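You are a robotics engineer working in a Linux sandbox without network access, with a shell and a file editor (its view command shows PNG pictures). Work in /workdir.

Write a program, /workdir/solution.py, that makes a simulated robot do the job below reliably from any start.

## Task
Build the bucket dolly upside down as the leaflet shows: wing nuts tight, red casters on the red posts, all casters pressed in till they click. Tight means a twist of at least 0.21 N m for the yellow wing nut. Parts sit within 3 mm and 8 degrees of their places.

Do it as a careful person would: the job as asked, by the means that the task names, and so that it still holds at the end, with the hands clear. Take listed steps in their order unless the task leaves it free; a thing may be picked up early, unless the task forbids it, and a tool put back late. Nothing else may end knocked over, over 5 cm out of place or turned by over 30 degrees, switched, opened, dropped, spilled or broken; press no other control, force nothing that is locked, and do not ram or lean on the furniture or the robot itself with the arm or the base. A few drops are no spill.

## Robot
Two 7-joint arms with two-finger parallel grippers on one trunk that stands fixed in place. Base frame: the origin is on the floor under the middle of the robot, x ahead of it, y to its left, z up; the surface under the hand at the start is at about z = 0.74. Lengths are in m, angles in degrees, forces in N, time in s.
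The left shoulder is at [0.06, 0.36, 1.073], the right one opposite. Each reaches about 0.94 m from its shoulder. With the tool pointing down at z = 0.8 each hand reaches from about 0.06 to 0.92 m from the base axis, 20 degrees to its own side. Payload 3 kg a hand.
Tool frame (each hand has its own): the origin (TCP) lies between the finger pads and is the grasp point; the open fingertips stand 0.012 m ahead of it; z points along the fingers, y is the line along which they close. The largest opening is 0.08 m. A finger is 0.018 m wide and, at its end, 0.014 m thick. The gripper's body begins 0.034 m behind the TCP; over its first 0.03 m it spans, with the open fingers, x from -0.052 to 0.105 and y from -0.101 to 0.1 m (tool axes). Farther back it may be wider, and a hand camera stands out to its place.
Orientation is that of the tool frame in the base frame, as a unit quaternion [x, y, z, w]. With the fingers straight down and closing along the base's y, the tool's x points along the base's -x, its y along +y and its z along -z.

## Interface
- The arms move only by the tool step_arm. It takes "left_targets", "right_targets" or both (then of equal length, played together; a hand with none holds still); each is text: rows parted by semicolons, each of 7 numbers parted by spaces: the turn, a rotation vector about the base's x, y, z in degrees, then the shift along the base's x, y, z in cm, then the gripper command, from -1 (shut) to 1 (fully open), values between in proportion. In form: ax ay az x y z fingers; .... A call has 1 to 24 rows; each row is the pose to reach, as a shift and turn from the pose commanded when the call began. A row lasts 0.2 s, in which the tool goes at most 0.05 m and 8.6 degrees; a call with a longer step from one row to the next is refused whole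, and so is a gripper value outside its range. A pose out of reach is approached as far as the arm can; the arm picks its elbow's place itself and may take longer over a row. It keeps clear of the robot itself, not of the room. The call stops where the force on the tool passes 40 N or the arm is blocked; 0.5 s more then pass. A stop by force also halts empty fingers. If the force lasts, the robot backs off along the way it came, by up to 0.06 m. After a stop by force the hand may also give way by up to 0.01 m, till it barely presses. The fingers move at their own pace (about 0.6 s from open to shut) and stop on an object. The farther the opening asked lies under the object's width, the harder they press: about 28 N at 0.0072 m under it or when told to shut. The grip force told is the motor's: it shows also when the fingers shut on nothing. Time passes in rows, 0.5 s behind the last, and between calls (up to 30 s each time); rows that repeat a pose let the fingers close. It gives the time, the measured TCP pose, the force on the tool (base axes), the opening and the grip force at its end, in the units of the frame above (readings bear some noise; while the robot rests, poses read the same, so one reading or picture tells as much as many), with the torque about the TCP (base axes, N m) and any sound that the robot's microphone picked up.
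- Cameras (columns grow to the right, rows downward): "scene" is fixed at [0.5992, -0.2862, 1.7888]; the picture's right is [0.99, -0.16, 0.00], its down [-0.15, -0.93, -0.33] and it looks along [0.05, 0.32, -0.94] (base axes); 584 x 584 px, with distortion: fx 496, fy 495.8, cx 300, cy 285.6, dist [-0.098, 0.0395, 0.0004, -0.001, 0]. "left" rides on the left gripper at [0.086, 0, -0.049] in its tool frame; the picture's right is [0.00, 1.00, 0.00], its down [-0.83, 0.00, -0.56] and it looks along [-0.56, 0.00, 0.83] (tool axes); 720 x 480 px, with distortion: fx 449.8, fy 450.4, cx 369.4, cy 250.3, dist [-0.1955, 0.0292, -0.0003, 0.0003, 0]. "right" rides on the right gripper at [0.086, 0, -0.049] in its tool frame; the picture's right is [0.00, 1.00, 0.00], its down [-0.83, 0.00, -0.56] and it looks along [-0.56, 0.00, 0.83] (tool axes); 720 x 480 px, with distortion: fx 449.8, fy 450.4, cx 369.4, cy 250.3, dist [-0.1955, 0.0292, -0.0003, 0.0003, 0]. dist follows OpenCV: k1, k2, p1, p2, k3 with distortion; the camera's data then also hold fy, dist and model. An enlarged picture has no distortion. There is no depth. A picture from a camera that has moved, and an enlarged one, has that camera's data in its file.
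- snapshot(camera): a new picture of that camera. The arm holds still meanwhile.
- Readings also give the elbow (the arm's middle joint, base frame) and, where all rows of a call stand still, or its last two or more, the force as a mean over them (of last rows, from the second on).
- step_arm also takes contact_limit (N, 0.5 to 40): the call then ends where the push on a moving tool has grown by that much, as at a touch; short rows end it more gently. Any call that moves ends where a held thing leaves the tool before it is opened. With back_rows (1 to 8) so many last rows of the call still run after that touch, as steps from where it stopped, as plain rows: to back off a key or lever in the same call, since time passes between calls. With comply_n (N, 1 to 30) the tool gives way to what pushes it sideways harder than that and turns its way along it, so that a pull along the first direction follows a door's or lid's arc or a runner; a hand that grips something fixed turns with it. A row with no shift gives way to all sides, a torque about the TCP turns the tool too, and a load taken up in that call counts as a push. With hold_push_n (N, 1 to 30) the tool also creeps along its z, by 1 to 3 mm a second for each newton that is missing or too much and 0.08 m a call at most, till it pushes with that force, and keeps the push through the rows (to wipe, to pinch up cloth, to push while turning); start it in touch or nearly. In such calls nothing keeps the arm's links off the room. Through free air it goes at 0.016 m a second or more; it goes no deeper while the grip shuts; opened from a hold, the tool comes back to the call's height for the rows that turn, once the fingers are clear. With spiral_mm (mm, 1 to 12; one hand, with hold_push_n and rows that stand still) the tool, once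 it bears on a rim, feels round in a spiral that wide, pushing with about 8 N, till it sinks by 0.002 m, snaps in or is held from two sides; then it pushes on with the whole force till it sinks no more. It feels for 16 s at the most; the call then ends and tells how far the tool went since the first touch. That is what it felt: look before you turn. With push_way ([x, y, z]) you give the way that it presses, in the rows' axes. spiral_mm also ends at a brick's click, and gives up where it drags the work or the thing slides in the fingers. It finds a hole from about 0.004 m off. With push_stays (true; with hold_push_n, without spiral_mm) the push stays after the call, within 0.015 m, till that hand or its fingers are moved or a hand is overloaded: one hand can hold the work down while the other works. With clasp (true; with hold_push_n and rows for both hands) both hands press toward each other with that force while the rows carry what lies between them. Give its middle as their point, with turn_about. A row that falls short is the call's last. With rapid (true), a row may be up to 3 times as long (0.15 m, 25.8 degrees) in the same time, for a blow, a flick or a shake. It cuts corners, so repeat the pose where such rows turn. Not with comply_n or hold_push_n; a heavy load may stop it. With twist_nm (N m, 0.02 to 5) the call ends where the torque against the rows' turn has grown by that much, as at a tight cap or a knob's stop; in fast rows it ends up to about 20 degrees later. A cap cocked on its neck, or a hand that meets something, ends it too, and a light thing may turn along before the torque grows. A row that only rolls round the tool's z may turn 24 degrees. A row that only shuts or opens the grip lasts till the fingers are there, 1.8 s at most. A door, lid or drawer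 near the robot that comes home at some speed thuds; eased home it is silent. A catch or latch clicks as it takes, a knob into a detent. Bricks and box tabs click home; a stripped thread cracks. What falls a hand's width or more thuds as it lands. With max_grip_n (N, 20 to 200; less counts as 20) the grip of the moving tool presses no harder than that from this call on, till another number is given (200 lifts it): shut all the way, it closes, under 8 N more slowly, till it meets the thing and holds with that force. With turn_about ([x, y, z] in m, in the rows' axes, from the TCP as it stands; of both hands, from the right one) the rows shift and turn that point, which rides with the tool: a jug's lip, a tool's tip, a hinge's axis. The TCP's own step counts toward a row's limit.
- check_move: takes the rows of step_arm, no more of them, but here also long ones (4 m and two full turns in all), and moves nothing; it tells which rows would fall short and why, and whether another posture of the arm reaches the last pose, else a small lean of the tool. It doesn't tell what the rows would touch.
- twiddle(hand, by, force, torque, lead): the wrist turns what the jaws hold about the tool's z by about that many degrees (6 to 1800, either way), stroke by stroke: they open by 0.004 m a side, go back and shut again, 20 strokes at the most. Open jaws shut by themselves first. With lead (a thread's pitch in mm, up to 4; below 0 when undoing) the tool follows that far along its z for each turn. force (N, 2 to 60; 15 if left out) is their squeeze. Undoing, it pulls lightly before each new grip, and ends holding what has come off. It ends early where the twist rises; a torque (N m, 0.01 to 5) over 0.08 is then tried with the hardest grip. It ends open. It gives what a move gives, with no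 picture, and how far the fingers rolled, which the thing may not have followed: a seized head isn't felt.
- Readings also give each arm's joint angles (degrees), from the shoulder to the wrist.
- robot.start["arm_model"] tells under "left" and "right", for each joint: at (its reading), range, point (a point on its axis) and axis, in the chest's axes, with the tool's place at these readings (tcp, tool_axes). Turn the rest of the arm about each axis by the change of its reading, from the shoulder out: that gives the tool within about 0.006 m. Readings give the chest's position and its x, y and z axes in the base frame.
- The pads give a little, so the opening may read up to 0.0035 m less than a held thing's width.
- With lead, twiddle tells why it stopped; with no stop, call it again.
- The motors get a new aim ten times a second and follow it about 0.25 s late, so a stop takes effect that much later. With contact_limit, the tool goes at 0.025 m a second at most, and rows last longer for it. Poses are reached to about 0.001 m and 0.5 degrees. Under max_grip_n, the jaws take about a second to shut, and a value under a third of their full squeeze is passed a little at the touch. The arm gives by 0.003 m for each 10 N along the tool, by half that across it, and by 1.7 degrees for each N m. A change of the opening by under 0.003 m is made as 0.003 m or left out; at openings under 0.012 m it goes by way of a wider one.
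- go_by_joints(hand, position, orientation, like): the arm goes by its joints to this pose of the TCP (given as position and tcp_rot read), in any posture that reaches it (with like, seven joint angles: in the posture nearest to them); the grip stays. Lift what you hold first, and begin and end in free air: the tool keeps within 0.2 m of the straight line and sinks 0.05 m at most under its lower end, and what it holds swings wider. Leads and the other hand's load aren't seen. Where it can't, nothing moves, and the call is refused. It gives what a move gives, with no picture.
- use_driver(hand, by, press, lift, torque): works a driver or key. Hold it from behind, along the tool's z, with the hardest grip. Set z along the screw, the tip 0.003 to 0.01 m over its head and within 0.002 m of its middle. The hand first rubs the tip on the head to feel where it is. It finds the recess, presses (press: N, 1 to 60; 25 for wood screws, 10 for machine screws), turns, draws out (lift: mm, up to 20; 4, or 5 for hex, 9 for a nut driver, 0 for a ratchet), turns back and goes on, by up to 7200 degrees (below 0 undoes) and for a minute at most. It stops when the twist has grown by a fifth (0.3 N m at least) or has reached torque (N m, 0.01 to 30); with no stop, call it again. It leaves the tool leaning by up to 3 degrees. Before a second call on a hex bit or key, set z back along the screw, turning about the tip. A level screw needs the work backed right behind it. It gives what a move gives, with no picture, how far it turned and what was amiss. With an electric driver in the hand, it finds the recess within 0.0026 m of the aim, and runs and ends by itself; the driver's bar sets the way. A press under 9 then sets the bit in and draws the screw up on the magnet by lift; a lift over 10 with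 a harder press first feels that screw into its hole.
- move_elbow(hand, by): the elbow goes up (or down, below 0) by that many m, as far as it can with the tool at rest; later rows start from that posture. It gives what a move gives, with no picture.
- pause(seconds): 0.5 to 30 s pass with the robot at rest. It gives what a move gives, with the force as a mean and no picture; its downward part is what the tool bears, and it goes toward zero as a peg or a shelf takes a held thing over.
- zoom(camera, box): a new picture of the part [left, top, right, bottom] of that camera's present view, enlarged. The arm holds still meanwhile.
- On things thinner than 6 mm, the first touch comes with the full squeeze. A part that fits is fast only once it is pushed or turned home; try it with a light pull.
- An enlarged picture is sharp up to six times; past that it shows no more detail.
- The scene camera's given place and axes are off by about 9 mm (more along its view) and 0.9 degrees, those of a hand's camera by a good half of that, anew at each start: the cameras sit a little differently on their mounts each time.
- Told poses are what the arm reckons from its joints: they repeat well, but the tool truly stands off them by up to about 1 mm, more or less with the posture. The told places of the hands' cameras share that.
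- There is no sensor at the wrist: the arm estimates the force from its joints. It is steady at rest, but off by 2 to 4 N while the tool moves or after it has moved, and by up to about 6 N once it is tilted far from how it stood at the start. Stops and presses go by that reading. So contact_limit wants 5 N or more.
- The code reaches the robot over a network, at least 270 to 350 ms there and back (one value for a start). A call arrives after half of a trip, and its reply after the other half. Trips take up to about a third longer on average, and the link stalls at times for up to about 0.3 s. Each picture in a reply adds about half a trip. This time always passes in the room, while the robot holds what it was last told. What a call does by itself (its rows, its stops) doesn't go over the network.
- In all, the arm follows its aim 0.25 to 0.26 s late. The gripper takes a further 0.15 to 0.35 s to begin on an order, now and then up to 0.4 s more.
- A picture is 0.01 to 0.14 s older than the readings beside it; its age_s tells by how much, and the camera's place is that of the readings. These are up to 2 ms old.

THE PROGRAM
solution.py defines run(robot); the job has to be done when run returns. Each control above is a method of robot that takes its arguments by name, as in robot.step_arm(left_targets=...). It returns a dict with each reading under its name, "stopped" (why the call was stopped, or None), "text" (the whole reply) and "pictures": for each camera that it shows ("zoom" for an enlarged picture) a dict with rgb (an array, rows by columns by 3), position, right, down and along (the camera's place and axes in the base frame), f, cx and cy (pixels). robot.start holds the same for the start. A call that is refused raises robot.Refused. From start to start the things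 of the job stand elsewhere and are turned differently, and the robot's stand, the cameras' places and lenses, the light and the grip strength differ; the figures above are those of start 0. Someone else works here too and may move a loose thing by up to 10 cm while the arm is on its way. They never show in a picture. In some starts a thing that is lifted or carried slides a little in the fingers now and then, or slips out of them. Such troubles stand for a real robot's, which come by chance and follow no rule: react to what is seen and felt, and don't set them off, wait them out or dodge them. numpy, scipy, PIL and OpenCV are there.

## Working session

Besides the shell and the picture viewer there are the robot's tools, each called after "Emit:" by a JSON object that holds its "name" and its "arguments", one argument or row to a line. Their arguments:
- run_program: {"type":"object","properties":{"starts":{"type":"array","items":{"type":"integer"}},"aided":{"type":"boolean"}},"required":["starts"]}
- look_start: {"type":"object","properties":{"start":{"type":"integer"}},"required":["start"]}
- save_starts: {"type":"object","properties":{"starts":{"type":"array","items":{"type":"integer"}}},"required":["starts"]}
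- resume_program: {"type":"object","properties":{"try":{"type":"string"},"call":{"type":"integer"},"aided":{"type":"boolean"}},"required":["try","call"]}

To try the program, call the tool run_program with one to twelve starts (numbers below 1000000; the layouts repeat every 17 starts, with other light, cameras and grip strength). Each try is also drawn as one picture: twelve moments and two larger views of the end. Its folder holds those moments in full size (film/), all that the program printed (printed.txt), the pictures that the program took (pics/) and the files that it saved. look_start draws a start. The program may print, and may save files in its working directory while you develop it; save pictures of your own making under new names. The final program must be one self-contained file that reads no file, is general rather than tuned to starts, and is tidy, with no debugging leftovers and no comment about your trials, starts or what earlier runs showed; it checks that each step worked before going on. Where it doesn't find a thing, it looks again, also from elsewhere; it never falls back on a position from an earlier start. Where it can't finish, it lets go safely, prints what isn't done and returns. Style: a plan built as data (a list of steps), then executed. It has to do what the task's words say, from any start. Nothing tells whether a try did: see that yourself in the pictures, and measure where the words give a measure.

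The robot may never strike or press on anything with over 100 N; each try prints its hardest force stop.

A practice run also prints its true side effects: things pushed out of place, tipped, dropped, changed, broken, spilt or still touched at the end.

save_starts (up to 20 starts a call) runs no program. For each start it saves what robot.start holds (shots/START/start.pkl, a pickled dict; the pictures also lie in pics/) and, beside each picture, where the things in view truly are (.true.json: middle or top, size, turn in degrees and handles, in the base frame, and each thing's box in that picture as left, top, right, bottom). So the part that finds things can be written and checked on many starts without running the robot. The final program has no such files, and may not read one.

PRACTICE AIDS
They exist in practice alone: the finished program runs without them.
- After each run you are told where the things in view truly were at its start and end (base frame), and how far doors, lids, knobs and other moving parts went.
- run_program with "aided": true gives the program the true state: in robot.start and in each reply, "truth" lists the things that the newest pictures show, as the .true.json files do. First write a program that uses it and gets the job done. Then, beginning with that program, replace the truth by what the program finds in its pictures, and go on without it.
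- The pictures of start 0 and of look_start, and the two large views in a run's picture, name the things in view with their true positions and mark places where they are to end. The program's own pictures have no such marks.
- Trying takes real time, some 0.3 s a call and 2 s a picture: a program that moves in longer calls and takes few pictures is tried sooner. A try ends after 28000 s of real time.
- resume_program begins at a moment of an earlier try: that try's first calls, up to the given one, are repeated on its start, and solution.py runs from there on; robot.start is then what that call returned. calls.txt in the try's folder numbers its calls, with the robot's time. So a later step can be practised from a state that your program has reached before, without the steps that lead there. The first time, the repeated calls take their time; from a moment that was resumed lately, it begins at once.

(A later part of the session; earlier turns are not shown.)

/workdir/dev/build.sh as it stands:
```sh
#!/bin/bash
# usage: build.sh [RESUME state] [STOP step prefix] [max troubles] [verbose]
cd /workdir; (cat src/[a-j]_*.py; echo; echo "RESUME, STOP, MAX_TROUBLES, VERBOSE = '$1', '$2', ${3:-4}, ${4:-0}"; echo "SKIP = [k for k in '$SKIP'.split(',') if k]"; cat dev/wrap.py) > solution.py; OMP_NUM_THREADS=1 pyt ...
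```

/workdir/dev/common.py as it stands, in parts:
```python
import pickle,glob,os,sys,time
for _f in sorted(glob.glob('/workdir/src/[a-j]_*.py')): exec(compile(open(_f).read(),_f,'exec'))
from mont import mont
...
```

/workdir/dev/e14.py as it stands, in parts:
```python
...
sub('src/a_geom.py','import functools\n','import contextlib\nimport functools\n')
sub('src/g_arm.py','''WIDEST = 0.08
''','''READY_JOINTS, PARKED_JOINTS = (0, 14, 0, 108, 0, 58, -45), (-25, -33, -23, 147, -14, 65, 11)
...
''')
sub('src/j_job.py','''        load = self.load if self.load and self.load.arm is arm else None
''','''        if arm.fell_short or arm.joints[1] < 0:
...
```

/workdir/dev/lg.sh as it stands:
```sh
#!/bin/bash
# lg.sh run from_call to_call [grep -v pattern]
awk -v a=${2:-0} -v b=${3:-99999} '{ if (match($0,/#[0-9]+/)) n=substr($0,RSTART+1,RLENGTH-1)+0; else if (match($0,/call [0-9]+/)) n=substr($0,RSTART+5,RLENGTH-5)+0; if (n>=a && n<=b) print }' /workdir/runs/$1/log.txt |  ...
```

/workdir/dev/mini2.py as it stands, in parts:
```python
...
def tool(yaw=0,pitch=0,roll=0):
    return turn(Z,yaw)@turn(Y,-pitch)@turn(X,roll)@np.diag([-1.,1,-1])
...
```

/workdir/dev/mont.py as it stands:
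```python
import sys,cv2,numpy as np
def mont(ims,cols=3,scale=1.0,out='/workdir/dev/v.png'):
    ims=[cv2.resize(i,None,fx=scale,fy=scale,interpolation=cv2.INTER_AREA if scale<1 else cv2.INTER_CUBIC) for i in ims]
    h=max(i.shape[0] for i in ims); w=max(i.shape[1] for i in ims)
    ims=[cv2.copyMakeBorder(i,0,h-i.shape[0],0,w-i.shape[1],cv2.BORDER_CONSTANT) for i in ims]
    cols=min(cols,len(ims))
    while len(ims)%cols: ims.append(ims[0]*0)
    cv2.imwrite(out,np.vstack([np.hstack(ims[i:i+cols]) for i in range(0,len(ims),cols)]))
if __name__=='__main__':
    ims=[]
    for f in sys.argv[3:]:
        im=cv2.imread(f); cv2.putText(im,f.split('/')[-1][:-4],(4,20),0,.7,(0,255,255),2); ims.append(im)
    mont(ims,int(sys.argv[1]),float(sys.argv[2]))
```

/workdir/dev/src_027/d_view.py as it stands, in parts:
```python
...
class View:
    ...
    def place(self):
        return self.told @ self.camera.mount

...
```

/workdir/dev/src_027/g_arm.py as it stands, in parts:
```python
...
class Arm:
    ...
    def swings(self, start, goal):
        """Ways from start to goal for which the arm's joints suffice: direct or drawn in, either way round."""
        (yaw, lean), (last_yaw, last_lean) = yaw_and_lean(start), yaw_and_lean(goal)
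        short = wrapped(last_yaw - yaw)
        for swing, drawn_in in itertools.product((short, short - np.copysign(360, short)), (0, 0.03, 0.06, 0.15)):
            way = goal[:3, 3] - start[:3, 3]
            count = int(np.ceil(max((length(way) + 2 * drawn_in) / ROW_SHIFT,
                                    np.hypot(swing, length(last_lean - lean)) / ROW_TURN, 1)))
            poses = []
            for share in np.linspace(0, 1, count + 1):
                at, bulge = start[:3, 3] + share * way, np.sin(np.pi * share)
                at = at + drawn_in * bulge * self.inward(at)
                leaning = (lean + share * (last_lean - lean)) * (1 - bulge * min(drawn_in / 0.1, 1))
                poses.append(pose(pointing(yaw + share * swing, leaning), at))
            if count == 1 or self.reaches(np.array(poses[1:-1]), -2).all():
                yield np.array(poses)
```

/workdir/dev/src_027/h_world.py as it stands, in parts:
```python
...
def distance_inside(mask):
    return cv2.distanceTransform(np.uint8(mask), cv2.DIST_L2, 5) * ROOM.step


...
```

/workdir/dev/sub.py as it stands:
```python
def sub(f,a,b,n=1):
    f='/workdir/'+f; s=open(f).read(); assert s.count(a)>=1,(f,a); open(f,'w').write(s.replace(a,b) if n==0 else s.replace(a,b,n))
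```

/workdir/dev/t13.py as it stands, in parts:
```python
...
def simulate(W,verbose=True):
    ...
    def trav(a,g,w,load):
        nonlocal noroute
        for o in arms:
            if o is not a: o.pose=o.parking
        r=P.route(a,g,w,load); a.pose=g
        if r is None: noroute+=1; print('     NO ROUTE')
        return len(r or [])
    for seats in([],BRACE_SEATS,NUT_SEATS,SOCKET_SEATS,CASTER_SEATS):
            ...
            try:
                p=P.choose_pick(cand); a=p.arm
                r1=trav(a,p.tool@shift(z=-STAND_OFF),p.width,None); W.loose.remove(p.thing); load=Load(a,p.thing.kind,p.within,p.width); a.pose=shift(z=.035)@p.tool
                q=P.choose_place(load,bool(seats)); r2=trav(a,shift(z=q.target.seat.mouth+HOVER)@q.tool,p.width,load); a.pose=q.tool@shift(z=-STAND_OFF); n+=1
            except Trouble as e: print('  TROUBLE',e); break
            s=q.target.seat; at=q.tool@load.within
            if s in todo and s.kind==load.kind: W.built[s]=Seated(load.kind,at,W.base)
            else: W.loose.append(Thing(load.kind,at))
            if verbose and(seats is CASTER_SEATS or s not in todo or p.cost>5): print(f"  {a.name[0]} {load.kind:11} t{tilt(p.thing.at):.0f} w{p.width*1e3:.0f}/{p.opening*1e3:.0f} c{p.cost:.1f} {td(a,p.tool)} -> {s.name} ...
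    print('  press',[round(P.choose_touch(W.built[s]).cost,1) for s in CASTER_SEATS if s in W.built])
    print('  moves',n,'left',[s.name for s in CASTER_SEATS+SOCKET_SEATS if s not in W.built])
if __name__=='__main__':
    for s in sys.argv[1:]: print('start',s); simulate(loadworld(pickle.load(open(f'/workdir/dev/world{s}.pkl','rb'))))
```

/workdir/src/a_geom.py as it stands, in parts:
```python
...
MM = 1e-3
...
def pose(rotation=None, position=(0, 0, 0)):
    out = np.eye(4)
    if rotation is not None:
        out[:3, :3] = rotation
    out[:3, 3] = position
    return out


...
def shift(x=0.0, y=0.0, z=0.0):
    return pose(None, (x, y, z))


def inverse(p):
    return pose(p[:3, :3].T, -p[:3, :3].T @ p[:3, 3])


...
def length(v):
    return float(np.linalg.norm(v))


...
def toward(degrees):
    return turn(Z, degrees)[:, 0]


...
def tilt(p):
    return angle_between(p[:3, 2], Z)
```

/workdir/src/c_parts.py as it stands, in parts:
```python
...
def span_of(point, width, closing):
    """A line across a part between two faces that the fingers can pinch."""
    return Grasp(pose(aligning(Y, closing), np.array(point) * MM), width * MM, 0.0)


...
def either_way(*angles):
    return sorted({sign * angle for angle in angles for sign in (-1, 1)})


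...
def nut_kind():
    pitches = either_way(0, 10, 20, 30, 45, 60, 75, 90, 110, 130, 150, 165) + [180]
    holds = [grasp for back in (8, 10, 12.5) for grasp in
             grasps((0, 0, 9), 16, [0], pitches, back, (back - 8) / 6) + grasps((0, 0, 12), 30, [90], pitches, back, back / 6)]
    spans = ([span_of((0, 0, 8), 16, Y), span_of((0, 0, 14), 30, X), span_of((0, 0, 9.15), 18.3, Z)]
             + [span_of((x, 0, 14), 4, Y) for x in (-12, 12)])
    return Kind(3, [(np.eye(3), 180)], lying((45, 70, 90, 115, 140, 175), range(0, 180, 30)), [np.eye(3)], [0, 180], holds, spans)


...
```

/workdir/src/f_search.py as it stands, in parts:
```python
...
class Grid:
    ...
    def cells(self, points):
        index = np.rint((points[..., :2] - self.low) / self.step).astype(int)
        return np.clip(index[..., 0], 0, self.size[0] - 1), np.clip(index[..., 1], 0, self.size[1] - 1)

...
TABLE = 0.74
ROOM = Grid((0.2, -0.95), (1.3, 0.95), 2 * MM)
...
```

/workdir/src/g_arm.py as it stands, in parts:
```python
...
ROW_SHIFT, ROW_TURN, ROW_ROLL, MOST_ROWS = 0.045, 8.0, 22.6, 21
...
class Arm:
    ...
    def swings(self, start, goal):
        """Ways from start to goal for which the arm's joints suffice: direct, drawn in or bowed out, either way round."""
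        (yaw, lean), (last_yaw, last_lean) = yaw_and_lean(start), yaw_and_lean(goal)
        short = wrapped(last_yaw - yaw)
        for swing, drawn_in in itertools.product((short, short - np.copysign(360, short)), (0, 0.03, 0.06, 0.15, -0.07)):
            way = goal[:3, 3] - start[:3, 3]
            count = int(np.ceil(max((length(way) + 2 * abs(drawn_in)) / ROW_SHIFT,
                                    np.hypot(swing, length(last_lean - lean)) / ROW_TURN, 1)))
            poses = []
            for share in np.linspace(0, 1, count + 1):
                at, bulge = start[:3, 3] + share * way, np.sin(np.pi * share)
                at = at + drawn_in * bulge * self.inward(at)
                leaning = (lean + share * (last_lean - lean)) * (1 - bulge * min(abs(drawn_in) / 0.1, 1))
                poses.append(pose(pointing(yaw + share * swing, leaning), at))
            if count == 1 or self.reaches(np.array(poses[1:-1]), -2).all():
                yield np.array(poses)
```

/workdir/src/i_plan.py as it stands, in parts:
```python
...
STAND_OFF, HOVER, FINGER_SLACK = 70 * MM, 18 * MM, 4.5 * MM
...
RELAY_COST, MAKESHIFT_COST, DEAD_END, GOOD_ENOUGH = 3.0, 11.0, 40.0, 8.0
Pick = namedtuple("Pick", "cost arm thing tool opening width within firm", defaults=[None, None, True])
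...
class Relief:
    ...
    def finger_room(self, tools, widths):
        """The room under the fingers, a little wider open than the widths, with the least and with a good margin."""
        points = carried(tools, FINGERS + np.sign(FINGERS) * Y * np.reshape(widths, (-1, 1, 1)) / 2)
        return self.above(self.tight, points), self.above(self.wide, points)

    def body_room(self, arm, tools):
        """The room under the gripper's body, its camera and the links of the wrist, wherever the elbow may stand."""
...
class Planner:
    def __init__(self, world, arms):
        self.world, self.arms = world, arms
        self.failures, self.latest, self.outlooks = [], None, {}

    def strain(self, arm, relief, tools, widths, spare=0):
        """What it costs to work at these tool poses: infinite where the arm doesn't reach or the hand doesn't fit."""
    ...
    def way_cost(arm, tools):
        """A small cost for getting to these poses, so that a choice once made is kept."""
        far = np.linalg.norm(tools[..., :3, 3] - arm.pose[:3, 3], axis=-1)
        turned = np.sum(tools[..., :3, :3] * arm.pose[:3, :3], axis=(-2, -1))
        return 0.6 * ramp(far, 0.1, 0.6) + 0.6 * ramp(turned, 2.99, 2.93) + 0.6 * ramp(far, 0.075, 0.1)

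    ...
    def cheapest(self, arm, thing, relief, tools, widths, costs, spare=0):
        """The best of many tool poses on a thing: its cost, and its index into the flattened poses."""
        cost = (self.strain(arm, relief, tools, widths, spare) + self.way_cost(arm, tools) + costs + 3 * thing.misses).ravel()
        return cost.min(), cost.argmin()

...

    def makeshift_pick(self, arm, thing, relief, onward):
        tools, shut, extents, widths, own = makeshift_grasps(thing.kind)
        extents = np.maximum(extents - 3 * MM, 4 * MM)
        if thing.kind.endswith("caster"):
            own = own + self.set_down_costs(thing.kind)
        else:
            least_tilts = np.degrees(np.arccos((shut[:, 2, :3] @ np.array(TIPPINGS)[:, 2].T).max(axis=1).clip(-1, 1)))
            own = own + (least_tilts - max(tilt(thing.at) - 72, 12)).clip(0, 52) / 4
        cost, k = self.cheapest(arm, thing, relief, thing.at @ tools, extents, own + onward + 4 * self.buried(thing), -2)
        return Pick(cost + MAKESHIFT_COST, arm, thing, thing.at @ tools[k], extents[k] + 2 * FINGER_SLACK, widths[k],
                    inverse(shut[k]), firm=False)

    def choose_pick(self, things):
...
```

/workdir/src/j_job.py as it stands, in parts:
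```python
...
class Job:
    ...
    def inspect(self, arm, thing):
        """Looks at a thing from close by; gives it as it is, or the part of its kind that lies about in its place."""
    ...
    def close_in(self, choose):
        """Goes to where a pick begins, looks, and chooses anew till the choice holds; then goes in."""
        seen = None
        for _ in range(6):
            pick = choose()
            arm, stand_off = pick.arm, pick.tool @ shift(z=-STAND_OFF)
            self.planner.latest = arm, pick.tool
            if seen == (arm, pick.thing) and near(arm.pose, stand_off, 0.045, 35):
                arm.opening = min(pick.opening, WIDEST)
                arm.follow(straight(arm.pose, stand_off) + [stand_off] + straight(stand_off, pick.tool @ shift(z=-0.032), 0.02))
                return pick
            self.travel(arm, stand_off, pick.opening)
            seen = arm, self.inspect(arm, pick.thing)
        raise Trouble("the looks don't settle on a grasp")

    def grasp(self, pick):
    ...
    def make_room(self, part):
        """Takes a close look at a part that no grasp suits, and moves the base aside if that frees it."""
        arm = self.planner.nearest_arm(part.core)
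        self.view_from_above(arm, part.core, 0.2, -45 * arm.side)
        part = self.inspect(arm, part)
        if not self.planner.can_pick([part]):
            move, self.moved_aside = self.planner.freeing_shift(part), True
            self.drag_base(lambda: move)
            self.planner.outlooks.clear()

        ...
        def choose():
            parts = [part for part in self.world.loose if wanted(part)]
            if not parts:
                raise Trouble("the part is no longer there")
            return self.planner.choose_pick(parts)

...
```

```bash
cd /workdir/dev; python - <<'EOF'
from sub import sub
sub('src/g_arm.py','direct, drawn in or bowed out, either','direct or drawn in, either')
sub('src/g_arm.py','(0, 0.03, 0.06, 0.15, -0.07)):','(0, 0.03, 0.06, 0.15)):')
sub('src/g_arm.py','''(length(way) + 2 * abs(drawn_in)) / ROW_SHIFT''','''(length(way) + 2 * drawn_in) / ROW_SHIFT''')
sub('src/g_arm.py','''min(abs(drawn_in) / 0.1, 1))''','''min(drawn_in / 0.1, 1))''')
s=open('t13.py').read()
s=s.replace("        return len(r or [])","""        if load and r:
            D=distance_inside(W.table)[ROOM.cells(np.array(r)[:,:3,3])]; top=max(x[2,3] for x in r)-TABLE
            if D.min()<min(.07,D[0],D[-1])-.01 or top>.19: print('     OFF',load.kind,D[0].round(2),D.min().round(2),D[-1].round(2),'top',round(top,2))
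        return len(r or [])""").replace("if verbose and(","if 0 and(")
open('t35.py','w').write(s); print(s[s.index("if __name__"):])
EOF
export OMP_NUM_THREADS=1; (timeout 570 python t35.py 0 1 2 3 4 5 6 7 > /tmp/a.txt 2>&1 & timeout 570 python t35.py 8 9 10 11 12 13 14 15 > /tmp/b.txt 2>&1; wait); cat /tmp/a.txt /tmp/b.txt | grep -v "turn\|press\|handle\|shift" | cut -c1-150
```

```text
if __name__=='__main__':
    for s in sys.argv[1:]: print('start',s); simulate(loadworld(pickle.load(open(f'/workdir/dev/world{s}.pkl','rb'))))

start 0
  moves 16 left []
start 1
  moves 14 left []
start 2
  TROUBLE no grasp brings the red caster to its seat
     OFF socket 0.06 0.0 0.01 top 0.12
  TROUBLE no grasp brings the red caster to its seat
  moves 15 left ['caster 4']
start 3
  moves 16 left []
start 4
     OFF red caster 0.05 0.05 0.08 top 0.2
     OFF grey caster 0.06 0.06 0.18 top 0.2
  moves 17 left []
start 5
  moves 19 left []
start 6
  moves 17 left []
start 7
     OFF grey caster 0.09 0.09 0.09 top 0.19
  moves 19 left []
start 8
  moves 18 left []
start 9
  moves 17 left []
start 10
     OFF red caster 0.06 0.03 0.04 top 0.18
  moves 18 left []
start 11
     OFF red caster 0.13 0.04 0.06 top 0.16
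  moves 17 left []
start 12
     OFF red caster 0.03 0.01 0.04 top 0.16
  moves 17 left []
start 13
  moves 16 left []
start 14
  TROUBLE no grasp brings the grey caster to its seat
     OFF grey caster 0.26 0.09 0.09 top 0.19
  moves 19 left []
start 15
     OFF grey caster 0.18 0.16 0.16 top 0.2
  moves 17 left []
```

```bash
cd /workdir/dev; grep -h -A12 "^start 2 \|^start 14 " sim_a.txt sim_b.txt | cut -c1-170 | head -30; export OMP_NUM_THREADS=1; (timeout 570 python t25.py 2 > /tmp/a.txt 2>&1 & timeout 570 python t25.py 14 > /tmp/b.txt 2>&1; wait); cat /tmp/a.txt /tmp/b.txt | cut -c1-170
```

```text
start 14 moves 10 left [] 65s
  TROUBLE no grasp brings the grey caster to its seat
  r grey t0 w30 c2.5 (0.65,-0.35) lean 0@92 tw -44 bend 31 sl 212 -> caster 1 c1.5 t0 (0.83,-0.17) lean 0@90 tw -29 bend 65 sl 17 1s
  r red  t91 w50 c11.9 (0.83,-0.29) lean 2@-121 tw -64 bend 59 sl 19 -> a free spot* c10.9 t91 (0.69,-0.44) lean 1@-60 tw -81 bend 31 sl 165 12s
  r red  t91 w50 c7.7 (0.69,-0.44) lean 41@-60 tw -3 bend 33 sl 180 -> caster 3 c6.4 t0 (0.57,-0.08) lean 50@104 tw -93 bend 56 sl 212 1s
  r grey t98 w50 c15.0 (0.84,-0.43) lean 14@69 tw 76 bend 52 sl 31 -> a free spot* c11.2 t91 (0.63,0.05) lean 9@87 tw -21 bend 33 sl 114 12s
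  r grey t91 w50 c6.6 (0.63,0.05) lean 41@-60 tw -5 bend 66 sl 59 -> caster 2 c5.1 t0 (0.72,-0.03) lean 50@74 tw -73 bend 37 sl 120 1s
  r red  t96 w10 c14.8 (0.78,-0.38) lean 6@-169 tw 40 bend 55 sl 57 -> a free spot* c12.6 t98 (0.84,-0.49) lean 8@-60 tw -78 bend 49 sl 30 12s
  r red  t98 w30 c8.9 (0.81,-0.44) lean 38@-60 tw -28 bend 35 sl 80 -> caster 4 c7.9 t0 (0.58,-0.24) lean 60@104 tw -103 bend 73 sl 204 7s
  r grey t84 w10 c20.7 (0.92,-0.25) lean 30@-2 tw -60 bend 26 sl 11 -> a free spot* c18.1 t91 (0.62,0.06) lean 31@-18 tw 46 bend 31 sl 123 7s
  r grey t91 w10 c12.5 (0.63,0.06) lean 1@90 tw -10 bend 41 sl 93 -> a free spot* c12.0 t91 (0.83,-0.43) lean 1@60 tw -21 bend 53 sl 32 6s
  r grey t91 w50 c8.2 (0.81,-0.48) lean 31@60 tw 121 bend 46 sl 56 -> caster 5 c6.9 t0 (0.72,-0.29) lean 60@104 tw -91 bend 85 sl 77 3s
start 2 moves 8 left [] 34s
  r red  t100 w61 c22.9 (0.94,-0.31) lean 41@-23 tw -94 bend 27 sl 2 -> a free spot* c20.1 t98 (0.65,-0.45) lean 31@163 tw -115 bend 77 sl 86 9s
  shift [-0.095 -0.05   0.   ]
  r grey t0 w30 c2.0 (0.65,-0.34) lean 0@4 tw -39 bend 31 sl 217 -> caster 1 c1.5 t0 (0.82,-0.17) lean 0@19 tw -26 bend 63 sl 25 1s
  r red  t82 w50 c9.2 (0.72,-0.41) lean 22@-102 tw -16 bend 47 sl 119 -> caster 3 c7.8 t0 (0.57,-0.06) lean 62@80 tw -80 bend 52 sl 245 5s
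  r red  t98 w30 c10.2 (0.65,-0.44) lean 38@-120 tw 10 bend 63 sl 131 -> caster 4 c7.8 t0 (0.57,-0.23) lean 60@99 tw -103 bend 70 sl 227 4s
  r grey t95 w50 c12.1 (0.82,-0.39) lean 7@-70 tw 30 bend 48 sl 46 -> a free spot* c10.6 t91 (0.61,-0.49) lean 1@-90 tw 84 bend 23 sl 233 4s
  r grey t91 w50 c6.6 (0.61,-0.49) lean 41@-90 tw 8 bend 45 sl 210 -> caster 2 c5.5 t0 (0.73,-0.03) lean 50@69 tw -72 bend 33 sl 121 0s
  r grey t89 w50 c15.3 (0.74,-0.36) lean 9@169 tw 54 bend 53 sl 88 -> a free spot* c12.4 t91 (0.73,-0.45) lean 11@-120 tw -10 bend 45 sl 111 10s
  r grey t91 w50 c7.6 (0.73,-0.44) lean 31@-120 tw 2 bend 66 sl 68 -> caster 5 c7.0 t0 (0.70,-0.29) lean 60@114 tw -93 bend 87 sl 59 0s
start 14 moves 11 left [] 57s
  TROUBLE no grasp brings the grey caster to its seat
  shift [-0.11 -0.06  0.  ]
  TROUBLE no grasp brings the grey caster to its seat
  r grey t0 w30 c2.5 (0.65,-0.35) lean 0@92 tw -44 bend 31 sl 212 -> caster 1 c1.5 t0 (0.83,-0.17) lean 0@90 tw -29 bend 65 sl 17 1s
  r red  t91 w50 c11.9 (0.83,-0.29) lean 2@-121 tw -64 bend 59 sl 19 -> a free spot* c10.9 t91 (0.69,-0.44) lean 1@-60 tw -81 bend 31 sl 165 7s
  r red  t91 w50 c7.7 (0.69,-0.44) lean 41@-60 tw -3 bend 33 sl 180 -> caster 3 c6.4 t0 (0.57,-0.08) lean 50@104 tw -93 bend 56 sl 212 1s
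  r grey t98 w50 c15.0 (0.84,-0.43) lean 14@69 tw 76 bend 52 sl 31 -> a free spot* c13.9 t91 (0.74,-0.44) lean 9@12 tw 17 bend 25 sl 142 13s
  r grey t91 w50 c10.6 (0.73,-0.44) lean 16@-135 tw 5 bend 56 sl 82 -> a free spot* c10.3 t91 (0.65,-0.43) lean 16@-120 tw -1 bend 40 sl 176 7s
  r grey t91 w50 c6.7 (0.65,-0.43) lean 41@-120 tw 11 bend 67 sl 121 -> caster 2 c5.4 t0 (0.72,-0.03) lean 50@89 tw -74 bend 50 sl 100 1s
  r red  t96 w10 c14.8 (0.78,-0.38) lean 6@-169 tw 40 bend 55 sl 57 -> a free spot* c12.6 t98 (0.84,-0.49) lean 8@-60 tw -78 bend 49 sl 30 7s
  r red  t98 w30 c8.9 (0.81,-0.44) lean 38@-60 tw -28 bend 35 sl 80 -> caster 4 c7.9 t0 (0.58,-0.24) lean 60@104 tw -103 bend 73 sl 204 4s
  r grey t84 w10 c20.7 (0.92,-0.25) lean 30@-2 tw -60 bend 26 sl 11 -> a free spot* c21.1 t91 (0.79,-0.45) lean 31@27 tw -144 bend 18 sl 115 4s
  r grey t91 w50 c11.8 (0.84,-0.47) lean 1@135 tw 101 bend 60 sl 13 -> a free spot* c10.7 t91 (0.81,-0.44) lean 1@-75 tw -45 bend 50 sl 43 3s
  r grey t91 w50 c7.6 (0.81,-0.44) lean 31@-75 tw -30 bend 45 sl 59 -> caster 5 c6.9 t0 (0.72,-0.29) lean 60@104 tw -91 bend 85 sl 77 0s
```

```bash
cd /workdir/dev; sed -i "s#glob.glob('/workdir/src/\[a-j\]_\*.py')#glob.glob(os.environ.get('SRC','/workdir/src')+'/[a-j]_*.py')#" common.py; head -2 common.py | cut -c1-160; export OMP_NUM_THREADS=1; (SRC=/workdir/dev/src_027 nohup python t25.py $(seq 0 16) > sim_old.txt 2>&1; nohup python t25.py $(seq 0 16) > sim_new.txt 2>&1) > /dev/null 2>&1 &
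cd /workdir; dev/build.sh 027_start128/st/121.gz tighten 4
```

```text
import pickle,glob,os,sys,time
for _f in sorted(glob.glob(os.environ.get('SRC','/workdir/src')+'/[a-j]_*.py')): exec(compile(open(_f).read(),_f,'exec'))
built
```

Emit:
{"name": "resume_program", "arguments": {
  "try": "runs/027_start128",
  "call": 121
}}

```text
start 128: the program ran to its end; ended at 724 s after 127 calls; force stops 0; side effects: none; picture: runs/029_start128/film.png
truly, at the start (base frame, m): dolly base middle [0.765, -0.086, 0.773], turned -92.0 degrees; three-armed brace middle [0.81, 0.17, 0.755], turned -90.0 degrees; white caster socket middle [0.586, 0.242, 0.76], turned -176.0 degrees; white caster socket middle [0.651, 0.288, 0.756], turned 57.0 degrees; white caster socket middle [0.6, 0.12, 0.76], turned -90.0 degrees; white caster socket middle [0.773, 0.284, 0.756], turned 160.0 degrees; white caster socket middle [0.633, 0.18, 0.76], turned 34.0 degrees; yellow wing nut middle [0.679, 0.219, 0.753], turned -86.0 degrees; yellow wing nut middle [0.698, 0.18, 0.753], turned 2.0 degrees; yellow wing nut middle [0.705, 0.12, 0.753], turned 0.0 degrees; grey caster middle [0.602, -0.348, 0.791], turned -90.0 degrees; red caster middle [0.67, -0.423, 0.755], turned -117.0 degrees; grey caster middle [0.774, -0.355, 0.759], turned 16.0 degrees; grey caster middle [0.863, -0.41, 0.763], turned 70.0 degrees; red caster middle [0.881, -0.316, 0.766], turned 38.0 degrees; teal caster tray middle [0.73, -0.345, 0.757], turned -90.0 degrees
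truly, at the end (base frame, m): dolly base middle [0.687, -0.12, 0.773], turned -93.0 degrees; three-armed brace middle [0.689, -0.12, 0.787], turned -93.0 degrees; white caster socket middle [0.587, 0.24, 0.76], turned -177.0 degrees; white caster socket middle [0.651, 0.288, 0.756], turned 57.0 degrees; white caster socket middle [0.601, 0.118, 0.76], turned -90.0 degrees; white caster socket middle [0.773, 0.284, 0.756], turned 160.0 degrees; white caster socket middle [0.634, 0.178, 0.76], turned 34.0 degrees; yellow wing nut middle [0.748, 0.207, 0.752], turned -115.0 degrees; yellow wing nut middle [0.647, -0.068, 0.797], turned -3.0 degrees; yellow wing nut middle [0.642, -0.169, 0.797], turned -3.0 degrees; grey caster middle [0.602, -0.348, 0.791], turned -90.0 degrees; red caster middle [0.67, -0.423, 0.755], turned -117.0 degrees; grey caster middle [0.774, -0.355, 0.759], turned 16.0 degrees; grey caster middle [0.863, -0.41, 0.763], turned 70.0 degrees; red caster middle [0.77, -0.491, 0.756], turned 180.0 degrees; grey socket tray middle [0.731, 0.167, 0.748], turned -90.0 degrees
set the wing nuts on the studs: the nut isn't in the fingers as meant
set the wing nuts on the studs: the looks don't settle on a grasp
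set the wing nuts on the studs: the looks don't settle on a grasp
set the wing nuts on the studs: the looks don't settle on a grasp
set the wing nuts on the studs: the looks don't settle on a grasp
```

```bash
cd /workdir; W=190 dev/lg.sh 029_start128 121 260 "review\|seek [bsrg]" | uniq | head -120
```

```text
== find the parts [call 121, t 0, real 1, cpu 0]
  seek nut 1 [[688.0, -79.0, 785.0, 88]] [3s]
== set the wing nuts on the studs [call 126, t 326, real 24, cpu 10]
  pick nut c27.6 w18/24 l (0.694,-0.077,0.790) lean 5@16 tw 122 bend 50 sl 42 part [684.1, -73.9, 785.0] yaw 39.9 tilt 88.2 [6s]
  pick nut c27.6 w18/24 l (0.694,-0.077,0.790) lean 5@16 tw 122 bend 50 sl 42 part [684.1, -73.9, 785.0] yaw 39.9 tilt 88.2 [0s]
  seen nut q 0.81 [684.9, -74.2, 784.6] yaw 37.5 tilt 86.6  hand yaw 39.1
  pick nut c26.0 w18/24 l (0.691,-0.081,0.793) lean 8@-119 tw 109 bend 55 sl 36 part [684.9, -74.2, 784.6] yaw 37.5 tilt 86.6 [0s]
    #131 step l 7 {cl: 8.0}   p [0.6908, -0.0816, 0.7928] yaw 36.1 F [1.6, 0.2, -0.9] Tz -0.07 w 0.0242
    shut w 0.0172 F [1.6, 0.1, -0.7]
  grasped w 0.0172 f 37.7 joints [33.0, 62.0, 1.0, 64.0, 9.0, 54.0, 64.0]
  place a free spot c6.0 l (0.721,0.189,0.760) lean 8@151 tw 7 bend 51 sl 89 t87 [7s]
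  held q 0.80 turn [-1.8, 32.7, 2.7] shift [-1.3, -0.7, -0.4]  joints [8.0, 51.0, 9.0, 85.0, -11.0, 53.0, -33.0]
  place a free spot c2.4 l (0.731,0.199,0.760) lean 8@78 tw -60 bend 41 sl 106 t87 [2s]
  held q 0.93 turn [-0.8, -8.2, 0.9] shift [-2.4, -0.2, -0.4]  joints [-0.0, 50.0, 18.0, 90.0, -30.0, 46.0, -95.0]
  place a free spot c2.3 l (0.731,0.202,0.760) lean 8@124 tw -20 bend 49 sl 89 t88 [2s]
  held q 0.88 turn [-0.2, -0.4, -0.4] shift [-0.1, 0.1, 0.0]  joints [5.0, 51.0, 12.0, 85.0, -19.0, 51.0, -59.0]
    #141 step l 1 {cl: 6}   p [0.7314, 0.2027, 0.7601] yaw -84.0 F [0.9, 0.8, 0.1] Tz 0.03 w 0.0172
  seen nut q 0.91 [738.3, 203.5, 753.5] yaw -90.6 tilt 89.2  hand yaw -83.9
== set the wing nuts on the studs [call 144, t 391, real 133, cpu 34]
  pick nut c17.2 w30/37 l (0.727,0.203,0.763) lean 20@-1 tw 67 bend 9 sl 164 part [738.3, 203.5, 753.5] yaw -90.6 tilt 89.2 [5s]
  pick nut c17.2 w30/37 l (0.727,0.203,0.763) lean 20@-1 tw 67 bend 9 sl 164 part [738.3, 203.5, 753.5] yaw -90.6 tilt 89.2 [0s]
  seek nut 1 [[734.0, 203.0, 751.0, 92]] [1s]
  seen nut q 0.67 [739.8, 203.0, 751.1] yaw -90.5 tilt 91.6  hand yaw -9.5
  pick nut c18.2 w30/37 l (0.724,0.204,0.760) lean 14@-18 tw 44 bend 16 sl 156 part [739.8, 203.0, 751.1] yaw -90.5 tilt 91.6 [0s]
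    #148 step l 7 {cl: 8.0}   p [0.7238, 0.2036, 0.7601] yaw -11.3 F [-1.2, 0.9, 0.3] Tz -0.13 w 0.0371
    shut w 0.0055 F [0.2, 1.5, -0.1]
  TROUBLE the nut isn't in the fingers as meant
== get clear [call 149, t 407, real 156, cpu 40]
== find the parts [call 151, t 410, real 159, cpu 40]
  seek nut 1 [[750.0, 205.0, 754.0, 94]] [3s]
== set the wing nuts on the studs [call 156, t 414, real 181, cpu 50]
  pick nut c22.2 w30/36 l (0.741,0.211,0.764) lean 45@-34 tw 107 bend 16 sl 137 part [755.2, 202.3, 754.0] yaw -118.4 tilt 94.4 [5s]
  pick nut c22.2 w30/36 l (0.741,0.211,0.764) lean 45@-34 tw 107 bend 16 sl 137 part [755.2, 202.3, 754.0] yaw -118.4 tilt 94.4 [0s]
  seek nut 1 [[750.0, 206.0, 753.0, 94]] [1s]
  seen nut q 0.46 [755.8, 203.4, 753.0] yaw -115.4 tilt 93.8  hand yaw 154.0
  pick nut c19.6 w30/37 l (0.743,0.210,0.762) lean 8@-68 tw 9 bend 34 sl 112 part [755.8, 203.4, 753.0] yaw -115.4 tilt 93.8 [0s]
  seen nut q 0.92 [756.5, 203.5, 751.6] yaw -114.8 tilt 91.2  hand yaw -38.2
  pick nut c22.3 w30/36 l (0.742,0.211,0.763) lean 42@-31 tw 129 bend 10 sl 146 part [756.5, 203.5, 751.6] yaw -114.8 tilt 91.2 [0s]
  seek nut 1 [[751.0, 206.0, 751.0, 96]] [1s]
  seen nut q 0.65 [756.4, 203.1, 751.3] yaw -115.4 tilt 96.1  hand yaw 155.7
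  pick nut c19.3 w30/37 l (0.743,0.210,0.760) lean 8@-37 tw 14 bend 29 sl 122 part [756.4, 203.1, 751.3] yaw -115.4 tilt 96.1 [0s]
  seen nut q 0.90 [756.7, 203.2, 751.4] yaw -115.1 tilt 91.8  hand yaw -37.7
  pick nut c22.1 w30/36 l (0.742,0.211,0.762) lean 43@-32 tw 124 bend 11 sl 143 part [756.7, 203.2, 751.4] yaw -115.1 tilt 91.8 [0s]
  seek nut 1 [[751.0, 205.0, 750.0, 97]] [0s]
  seen nut q 0.68 [756.5, 202.9, 751.1] yaw -116.0 tilt 96.9  hand yaw 155.6
  pick nut c19.4 w30/37 l (0.743,0.210,0.759) lean 9@-39 tw 12 bend 28 sl 123 part [756.5, 202.9, 751.1] yaw -116.0 tilt 96.9 [0s]
  seen nut q 0.92 [756.7, 203.2, 751.4] yaw -114.8 tilt 91.4  hand yaw -37.9
  TROUBLE the looks don't settle on a grasp
== get clear [call 175, t 491, real 280, cpu 66]
== find the parts [call 177, t 496, real 284, cpu 66]
== set the wing nuts on the studs [call 182, t 500, real 304, cpu 75]
  pick nut c28.0 w30/36 l (0.745,0.211,0.764) lean 12@-133 tw 4 bend 53 sl 75 part [756.0, 203.4, 752.0] yaw -117.9 tilt 94.5 [7s]
  pick nut c28.0 w30/36 l (0.745,0.211,0.764) lean 12@-133 tw 4 bend 53 sl 75 part [756.0, 203.4, 752.0] yaw -117.9 tilt 94.5 [0s]
  seen nut q 0.89 [756.5, 203.7, 751.7] yaw -114.4 tilt 92.6  hand yaw -43.1
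  pick nut c22.0 w30/36 l (0.742,0.211,0.762) lean 43@-30 tw 120 bend 11 sl 140 part [756.5, 203.7, 751.7] yaw -114.4 tilt 92.6 [0s]
  seek nut 1 [[751.0, 206.0, 751.0, 96]] [1s]
  seen nut q 0.63 [756.4, 203.3, 751.6] yaw -114.0 tilt 95.8  hand yaw 156.6
  pick nut c20.0 w30/37 l (0.749,0.208,0.761) lean 4@-48 tw 45 bend 36 sl 105 part [756.4, 203.3, 751.6] yaw -114.0 tilt 95.8 [0s]
  seen nut q 0.89 [756.5, 203.7, 751.3] yaw -115.0 tilt 91.1  hand yaw -8.7
  pick nut c22.3 w30/36 l (0.742,0.211,0.762) lean 42@-32 tw 129 bend 10 sl 146 part [756.5, 203.7, 751.3] yaw -115.0 tilt 91.1 [0s]
  seek nut 1 [[750.0, 206.0, 751.0, 93]] [1s]
  seen nut q 0.62 [755.8, 203.5, 751.8] yaw -115.0 tilt 93.2  hand yaw 155.5
  pick nut c20.3 w30/36 l (0.739,0.214,0.763) lean 29@-60 tw -50 bend 25 sl 135 part [755.8, 203.5, 751.8] yaw -115.0 tilt 93.2 [0s]
  seen nut q 0.79 [757.5, 202.1, 750.8] yaw -114.7 tilt 91.3  hand yaw -56.3
  pick nut c26.1 w30/36 l (0.749,0.206,0.765) lean 14@-73 tw 31 bend 34 sl 111 part [757.5, 202.1, 750.8] yaw -114.7 tilt 91.3 [0s]
  seen nut q 0.89 [756.7, 203.5, 750.9] yaw -114.4 tilt 90.7  hand yaw -6.9
  TROUBLE the looks don't settle on a grasp
== get clear [call 200, t 573, real 399, cpu 95]
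== find the parts [call 202, t 577, real 402, cpu 95]
== set the wing nuts on the studs [call 207, t 581, real 422, cpu 103]
  pick nut c28.0 w30/36 l (0.745,0.211,0.764) lean 12@-132 tw 4 bend 52 sl 76 part [756.2, 203.6, 751.7] yaw -117.9 tilt 94.8 [5s]
  pick nut c28.0 w30/36 l (0.745,0.211,0.764) lean 12@-132 tw 4 bend 52 sl 76 part [756.2, 203.6, 751.7] yaw -117.9 tilt 94.8 [0s]
  seen nut q 0.90 [756.5, 203.4, 751.5] yaw -114.3 tilt 91.6  hand yaw -43.2
  pick nut c22.3 w30/36 l (0.742,0.211,0.763) lean 42@-31 tw 127 bend 10 sl 145 part [756.5, 203.4, 751.5] yaw -114.3 tilt 91.6 [0s]
  seek nut 1 [[751.0, 206.0, 750.0, 97]] [1s]
  seen nut q 0.68 [756.4, 203.4, 751.1] yaw -114.9 tilt 96.7  hand yaw 156.6
  pick nut c20.8 w30/36 l (0.744,0.209,0.764) lean 23@-67 tw -37 bend 29 sl 124 part [756.4, 203.4, 751.1] yaw -114.9 tilt 96.7 [0s]
  seen nut q 0.91 [757.0, 202.5, 751.2] yaw -114.3 tilt 91.2  hand yaw -57.9
  pick nut c22.4 w30/36 l (0.743,0.210,0.762) lean 42@-31 tw 131 bend 9 sl 146 part [757.0, 202.5, 751.2] yaw -114.3 tilt 91.2 [0s]
  seek nut 1 [[751.0, 206.0, 750.0, 96]] [1s]
  seen nut q 0.66 [756.3, 203.2, 751.0] yaw -114.0 tilt 95.9  hand yaw 156.2
  pick nut c20.8 w30/36 l (0.742,0.213,0.762) lean 22@-66 tw -36 bend 28 sl 127 part [756.3, 203.2, 751.0] yaw -114.0 tilt 95.9 [0s]
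  seen nut q 0.90 [757.1, 202.4, 750.8] yaw -114.6 tilt 91.2  hand yaw -56.7
  pick nut c26.6 w18/24 l (0.748,0.206,0.758) lean 5@52 tw -50 bend 38 sl 99 part [757.1, 202.4, 750.8] yaw -114.6 tilt 91.2 [0s]
  seek nut 1 [[751.0, 207.0, 753.0, 91]] [0s]
  seen nut q 0.69 [756.2, 204.3, 753.2] yaw -113.6 tilt 90.6  hand yaw -114.1
  TROUBLE the looks don't settle on a grasp
== get clear [call 224, t 650, real 513, cpu 123]
== find the parts [call 226, t 654, real 516, cpu 123]
== set the wing nuts on the studs [call 231, t 660, real 534, cpu 130]
  pick nut c22.3 w30/36 l (0.741,0.211,0.764) lean 45@-33 tw 106 bend 16 sl 136 part [755.5, 202.7, 753.6] yaw -117.8 tilt 94.6 [6s]
  pick nut c22.3 w30/36 l (0.741,0.211,0.764) lean 45@-33 tw 106 bend 16 sl 136 part [755.5, 202.7, 753.6] yaw -117.8 tilt 94.6 [0s]
  seek nut 1 [[751.0, 206.0, 751.0, 99]] [1s]
  seen nut q 0.64 [756.7, 203.4, 752.0] yaw -115.9 tilt 99.2  hand yaw 154.8
  pick nut c19.7 w30/37 l (0.746,0.208,0.761) lean 26@-65 tw -43 bend 28 sl 124 part [756.7, 203.4, 752.0] yaw -115.9 tilt 99.2 [0s]
  seen nut q 0.89 [757.1, 202.3, 750.8] yaw -114.9 tilt 91.1  hand yaw -58.0
  pick nut c26.7 w18/24 l (0.749,0.207,0.758) lean 5@-103 tw 117 bend 42 sl 92 part [757.1, 202.3, 750.8] yaw -114.9 tilt 91.1 [0s]
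  seen nut q 0.87 [755.9, 203.4, 751.8] yaw -114.2 tilt 89.0  hand yaw 65.6
  pick nut c22.9 w30/37 l (0.747,0.208,0.763) lean 14@-68 tw 2 bend 31 sl 116 part [755.9, 203.4, 751.8] yaw -114.2 tilt 89.0 [0s]
  seen nut q 0.93 [756.6, 203.4, 751.3] yaw -114.9 tilt 91.2  hand yaw -35.0
  pick nut c22.3 w30/36 l (0.742,0.211,0.762) lean 42@-32 tw 129 bend 10 sl 146 part [756.6, 203.4, 751.3] yaw -114.9 tilt 91.2 [0s]
  seek nut 1 [[751.0, 206.0, 751.0, 96]] [1s]
  seen nut q 0.55 [756.1, 203.3, 751.9] yaw -114.7 tilt 95.9  hand yaw 155.6
  pick nut c20.0 w30/37 l (0.745,0.208,0.762) lean 22@-68 tw -36 bend 29 sl 122 part [756.1, 203.3, 751.9] yaw -114.7 tilt 95.9 [0s]
  seen nut q 0.91 [756.8, 202.9, 750.9] yaw -114.7 tilt 90.8  hand yaw -57.5
  TROUBLE the looks don't settle on a grasp
stopped
end [call 248, t 723, real 619, cpu 149]
```

```bash
cd /workdir/dev; python - <<'EOF'
from sub import sub
sub('src/c_parts.py','''    spans = ([span_of((0, 0, 8), 16, Y), span_of((0, 0, 14), 30, X), span_of((0, 0, 9.15), 18.3, Z)]
             + [span_of((x, 0, 14), 4, Y) for x in (-12, 12)])''','''    spans = ([span_of((0, 0, 8), 16, Y), span_of((0, 0, 9.15), 18.3, Z)] + [span_of((x, 0, 14), 4, Y) for x in (-12, 12)]
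             + [span_of((0, 0, 14), 30, toward(roll)) for roll in either_way(0, 24)])''')
sub('src/i_plan.py','''        return Pick(cost + MAKESHIFT_COST, arm, thing, thing.at @ tools[k], extents[k] + 2 * FINGER_SLACK, widths[k],
                    inverse(shut[k]), firm=False)
''','''        tool = thing.at @ tools[k:k + 1]
        room = relief.finger_room(tool, extents[k])[0][0]
        deeper = shift(z=-min(room, relief.body_room(arm, tool)[0] - MM) * (thing.kind == "nut" and room < 6 * MM))
        return Pick(cost + MAKESHIFT_COST, arm, thing, deeper @ tool[0], extents[k] + 2 * FINGER_SLACK, widths[k],
                    inverse(deeper @ thing.at @ shut[k]) @ thing.at, firm=False)
''')
sub('src/i_plan.py','''    def makeshift_pick(self, arm, thing, relief, onward):
''','''    def makeshift_pick(self, arm, thing, relief, onward):
        """The best makeshift grasp. For a nut, whose low wing may lie on the floor, the fingertips go right down."""
''')
sub('src/i_plan.py','''        cost = (self.strain(arm, relief, tools, widths, spare) + self.way_cost(arm, tools) + costs + 3 * thing.misses).ravel()
''','''        aside = np.linalg.norm((tools @ shift(z=-STAND_OFF) - arm.pose)[..., :3, 3], axis=-1) > 0.04
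        aside |= np.sum(tools[..., :3, :3] * arm.pose[:3, :3], axis=(-2, -1)) < 2.7
        cost = (self.strain(arm, relief, tools, widths, spare) + self.way_cost(arm, tools) + self.impatience * aside
                + costs + 3 * thing.misses).ravel()
''')
sub('src/i_plan.py','''        self.failures, self.latest, self.outlooks = [], None, {}
''','''        self.failures, self.latest, self.outlooks, self.impatience = [], None, {}, 0.0
''')
sub('src/j_job.py','''        for _ in range(6):
            pick = choose()
            arm, stand_off''','''        for impatience in (0, 0, 2, 4, 6, 8, 10):
            self.planner.impatience = impatience
            try:
                pick = choose()
            finally:
                self.planner.impatience = 0
            arm, stand_off''')
EOF
grep -c "^start" sim_old.txt sim_new.txt; export OMP_NUM_THREADS=1; timeout 500 python t31.py nut 2 3 4 5 6 9 11 2>&1 | grep -v "F w.*wing nut"
```

```text
sim_old.txt:17
sim_new.txt:8
start 2 nut t90 at [ 598. -274.  748.]
  TROUBLE no grasp brings the nut to its seat [np.float64(inf), np.float64(inf)] base 153
start 2 nut t180 at [686. -15. 758.] OK
  l t180 M w16/22 tip-0.0 c19.9 (0.69,-0.01) lean 50@-94 -> a free spot c5.3 t106 (0.65,0.03) lean 24@180  11s
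  r t88 M w30/36 tip6.2 c21.4 (0.64,0.02) lean 2@-70 t -> a free spot c10.4 t44 (0.64,0.03) lean 46@-60  13s
  r t88 M w30/37 tip-0.1 c17.8 (0.63,0.04) lean 18@-33  -> a free spot c8.8 t24 (0.64,0.03) lean 46@-60  10s
start 3 nut t90 at [ 565. -316.  748.] OK
  l t88 M w30/36 tip0.0 c16.2 (0.56,-0.30) lean 18@-60 -> a free spot c13.5 t18 (0.64,-0.21) lean 52@15  12s
start 3 nut t180 at [ 649. -159.  794.] OK
  l t180 M w16/22 tip0.4 c15.0 (0.65,-0.16) lean 20@-12 -> a free spot c12.8 t108 (0.82,0.15) lean 52@30 t 11s
  l t88 M w30/36 tip-0.0 c14.3 (0.82,0.15) lean 18@-6 t -> a free spot c7.3 t18 (0.83,0.15) lean 52@30 t 11s
start 4 nut t90 at [ 690. -249.  784.]
  r t88 M w30/37 tip-0.6 c21.0 (0.68,-0.25) lean 8@19 t -> a free spot c12.1 t40 (0.71,-0.51) lean 40@60  11s
  r t88 M w30/36 tip0.0 c21.9 (0.70,-0.52) lean 18@44  -> a free spot c3.8 t46 (0.71,-0.51) lean 24@180 10s
  r t88 M w30/36 tip-0.1 c18.8 (0.71,-0.50) lean 8@-74  -> a free spot c8.5 t40 (0.71,-0.51) lean 40@60  11s
  r t88 M w30/36 tip0.0 c17.7 (0.71,-0.50) lean 8@-98  -> a free spot c8.5 t40 (0.71,-0.51) lean 40@60  11s
  r t88 M w30/36 tip0.0 c18.1 (0.71,-0.50) lean 8@-115 -> a free spot c8.5 t40 (0.71,-0.51) lean 40@60  11s
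  r t88 M w30/36 tip0.0 c19.9 (0.71,-0.52) lean 28@84  -> a free spot c3.8 t36 (0.71,-0.51) lean 24@180 11s
start 4 nut t180 at [775.  87. 762.] OK
  l t180 M w16/22 tip-0.0 c15.2 (0.78,0.09) lean 20@-116 -> a free spot c7.3 t108 (0.75,0.09) lean 52@-105 11s
  l t88 M w30/36 tip-0.0 c16.5 (0.74,0.10) lean 8@-16 t -> a free spot c7.4 t28 (0.75,0.09) lean 52@-105 11s
start 5 nut t90 at [ 547. -380.  748.] OK
  l t88 M w30/36 tip0.0 c18.8 (0.53,-0.37) lean 48@-35 -> wing nut 1 c7.6 t0 (0.68,-0.16) lean 40@23  5s
start 5 nut t180 at [756. 107. 762.] OK
  l t180 M w16/23 tip-0.1 c17.0 (0.75,0.11) lean 20@-39  -> a free spot c7.5 t108 (0.81,0.17) lean 52@-60  11s
  l t88 M w30/36 tip-0.0 c14.3 (0.81,0.17) lean 18@-93  -> a free spot c6.9 t18 (0.81,0.16) lean 52@-60  11s
start 6 nut t90 at [ 630. -182.  784.] OK
  l t88 M w30/36 tip0.0 c17.2 (0.64,-0.18) lean 18@-13 -> a free spot c11.6 t18 (0.73,0.20) lean 52@-45  12s
start 6 nut t180 at [ 712. -373.  758.] OK
  r t180 M w16/23 tip1.8 c23.0 (0.71,-0.37) lean 16@112 -> a free spot c10.6 t124 (0.83,-0.42) lean 46@75  12s
  r t88 M w30/36 tip0.0 c14.2 (0.82,-0.42) lean 18@28  -> a free spot c10.5 t30 (0.86,-0.47) lean 40@-75 11s
start 9 nut t90 at [706. 131. 752.] OK
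  r t88 M w30/36 tip-0.1 c16.1 (0.70,0.12) lean 18@40 t -> a free spot c8.5 t18 (0.77,0.15) lean 52@-0 t 10s
start 9 nut t180 at [ 529. -154.  758.] OK
  l t180 M w16/22 tip0.0 c15.5 (0.53,-0.15) lean 20@-5  -> a free spot c10.9 t108 (0.72,0.20) lean 52@90 t 10s
  l t88 M w30/36 tip-0.1 c16.0 (0.72,0.19) lean 48@92 t -> a free spot c2.8 t16 (0.72,0.20) lean 24@-90  10s
start 11 nut t90 at [545. 173. 748.] OK
  r t88 M w18/24 tip-0.1 c28.1 (0.54,0.16) lean 4@-128  -> a free spot c6.7 t90 (0.69,0.14) lean 15@-0 t 11s
  r t88 M w30/36 tip-0.0 c16.6 (0.69,0.13) lean 8@71 tw -> a free spot c7.5 t28 (0.69,0.14) lean 52@-30  12s
start 11 nut t180 at [ 728. -306.  762.] OK
  r t180 M w30/36 tip5.1 c25.2 (0.73,-0.30) lean 10@78  -> a free spot c14.3 t140 (0.82,-0.22) lean 30@-45 12s
  r t180 M w16/22 tip1.7 c16.4 (0.83,-0.23) lean 10@100 -> a free spot c8.5 t124 (0.83,-0.23) lean 46@-45 12s
  r t88 M w30/36 tip0.0 c17.1 (0.83,-0.24) lean 8@120  -> a free spot c8.7 t34 (0.83,-0.23) lean 46@-45 12s
```

```bash
cd /workdir/dev; python - <<'EOF'
from sub import sub
sub('src/j_job.py','''        part = self.inspect(arm, part)
        if seat.kind == part.kind''','''        part = self.inspect(arm, part)
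        if tilt(held) < 60 < tilt(part.at):
            self.planner.failures.append((arm, place.tool))
        if seat.kind == part.kind''')
EOF
cd /workdir; dev/build.sh 027_start128/st/121.gz tighten 4
```

```text
built
```

Emit:
{"name": "resume_program", "arguments": {
  "try": "runs/027_start128",
  "call": 121
}}

```text
start 128: the program ran to its end; ended at 467 s after 55 calls; force stops 0; side effects: none; picture: runs/030_start128/film.png
truly, at the start (base frame, m): dolly base middle [0.765, -0.086, 0.773], turned -92.0 degrees; three-armed brace middle [0.81, 0.17, 0.755], turned -90.0 degrees; white caster socket middle [0.586, 0.242, 0.76], turned -176.0 degrees; white caster socket middle [0.651, 0.288, 0.756], turned 57.0 degrees; white caster socket middle [0.6, 0.12, 0.76], turned -90.0 degrees; white caster socket middle [0.773, 0.284, 0.756], turned 160.0 degrees; white caster socket middle [0.633, 0.18, 0.76], turned 34.0 degrees; yellow wing nut middle [0.679, 0.219, 0.753], turned -86.0 degrees; yellow wing nut middle [0.698, 0.18, 0.753], turned 2.0 degrees; yellow wing nut middle [0.705, 0.12, 0.753], turned 0.0 degrees; grey caster middle [0.602, -0.348, 0.791], turned -90.0 degrees; red caster middle [0.67, -0.423, 0.755], turned -117.0 degrees; grey caster middle [0.774, -0.355, 0.759], turned 16.0 degrees; grey caster middle [0.863, -0.41, 0.763], turned 70.0 degrees; red caster middle [0.881, -0.316, 0.766], turned 38.0 degrees; teal caster tray middle [0.73, -0.345, 0.757], turned -90.0 degrees
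truly, at the end (base frame, m): dolly base middle [0.687, -0.121, 0.773], turned -93.0 degrees; three-armed brace middle [0.689, -0.12, 0.787], turned -93.0 degrees; white caster socket middle [0.651, 0.288, 0.756], turned 57.0 degrees; white caster socket middle [0.6, 0.12, 0.76], turned -90.0 degrees; white caster socket middle [0.773, 0.284, 0.756], turned 160.0 degrees; white caster socket middle [0.633, 0.18, 0.76], turned 34.0 degrees; yellow wing nut middle [0.732, -0.123, 0.797], turned 117.0 degrees; yellow wing nut middle [0.648, -0.069, 0.797], turned -3.0 degrees; yellow wing nut middle [0.643, -0.169, 0.797], turned -3.0 degrees; grey caster middle [0.602, -0.348, 0.791], turned -90.0 degrees; red caster middle [0.67, -0.423, 0.755], turned -117.0 degrees; grey caster middle [0.774, -0.355, 0.759], turned 16.0 degrees; grey caster middle [0.863, -0.41, 0.763], turned 70.0 degrees; red caster middle [0.77, -0.491, 0.756], turned 180.0 degrees; teal caster tray middle [0.73, -0.345, 0.757], turned -90.0 degrees; grey socket tray middle [0.73, 0.17, 0.748], turned -90.0 degrees
```

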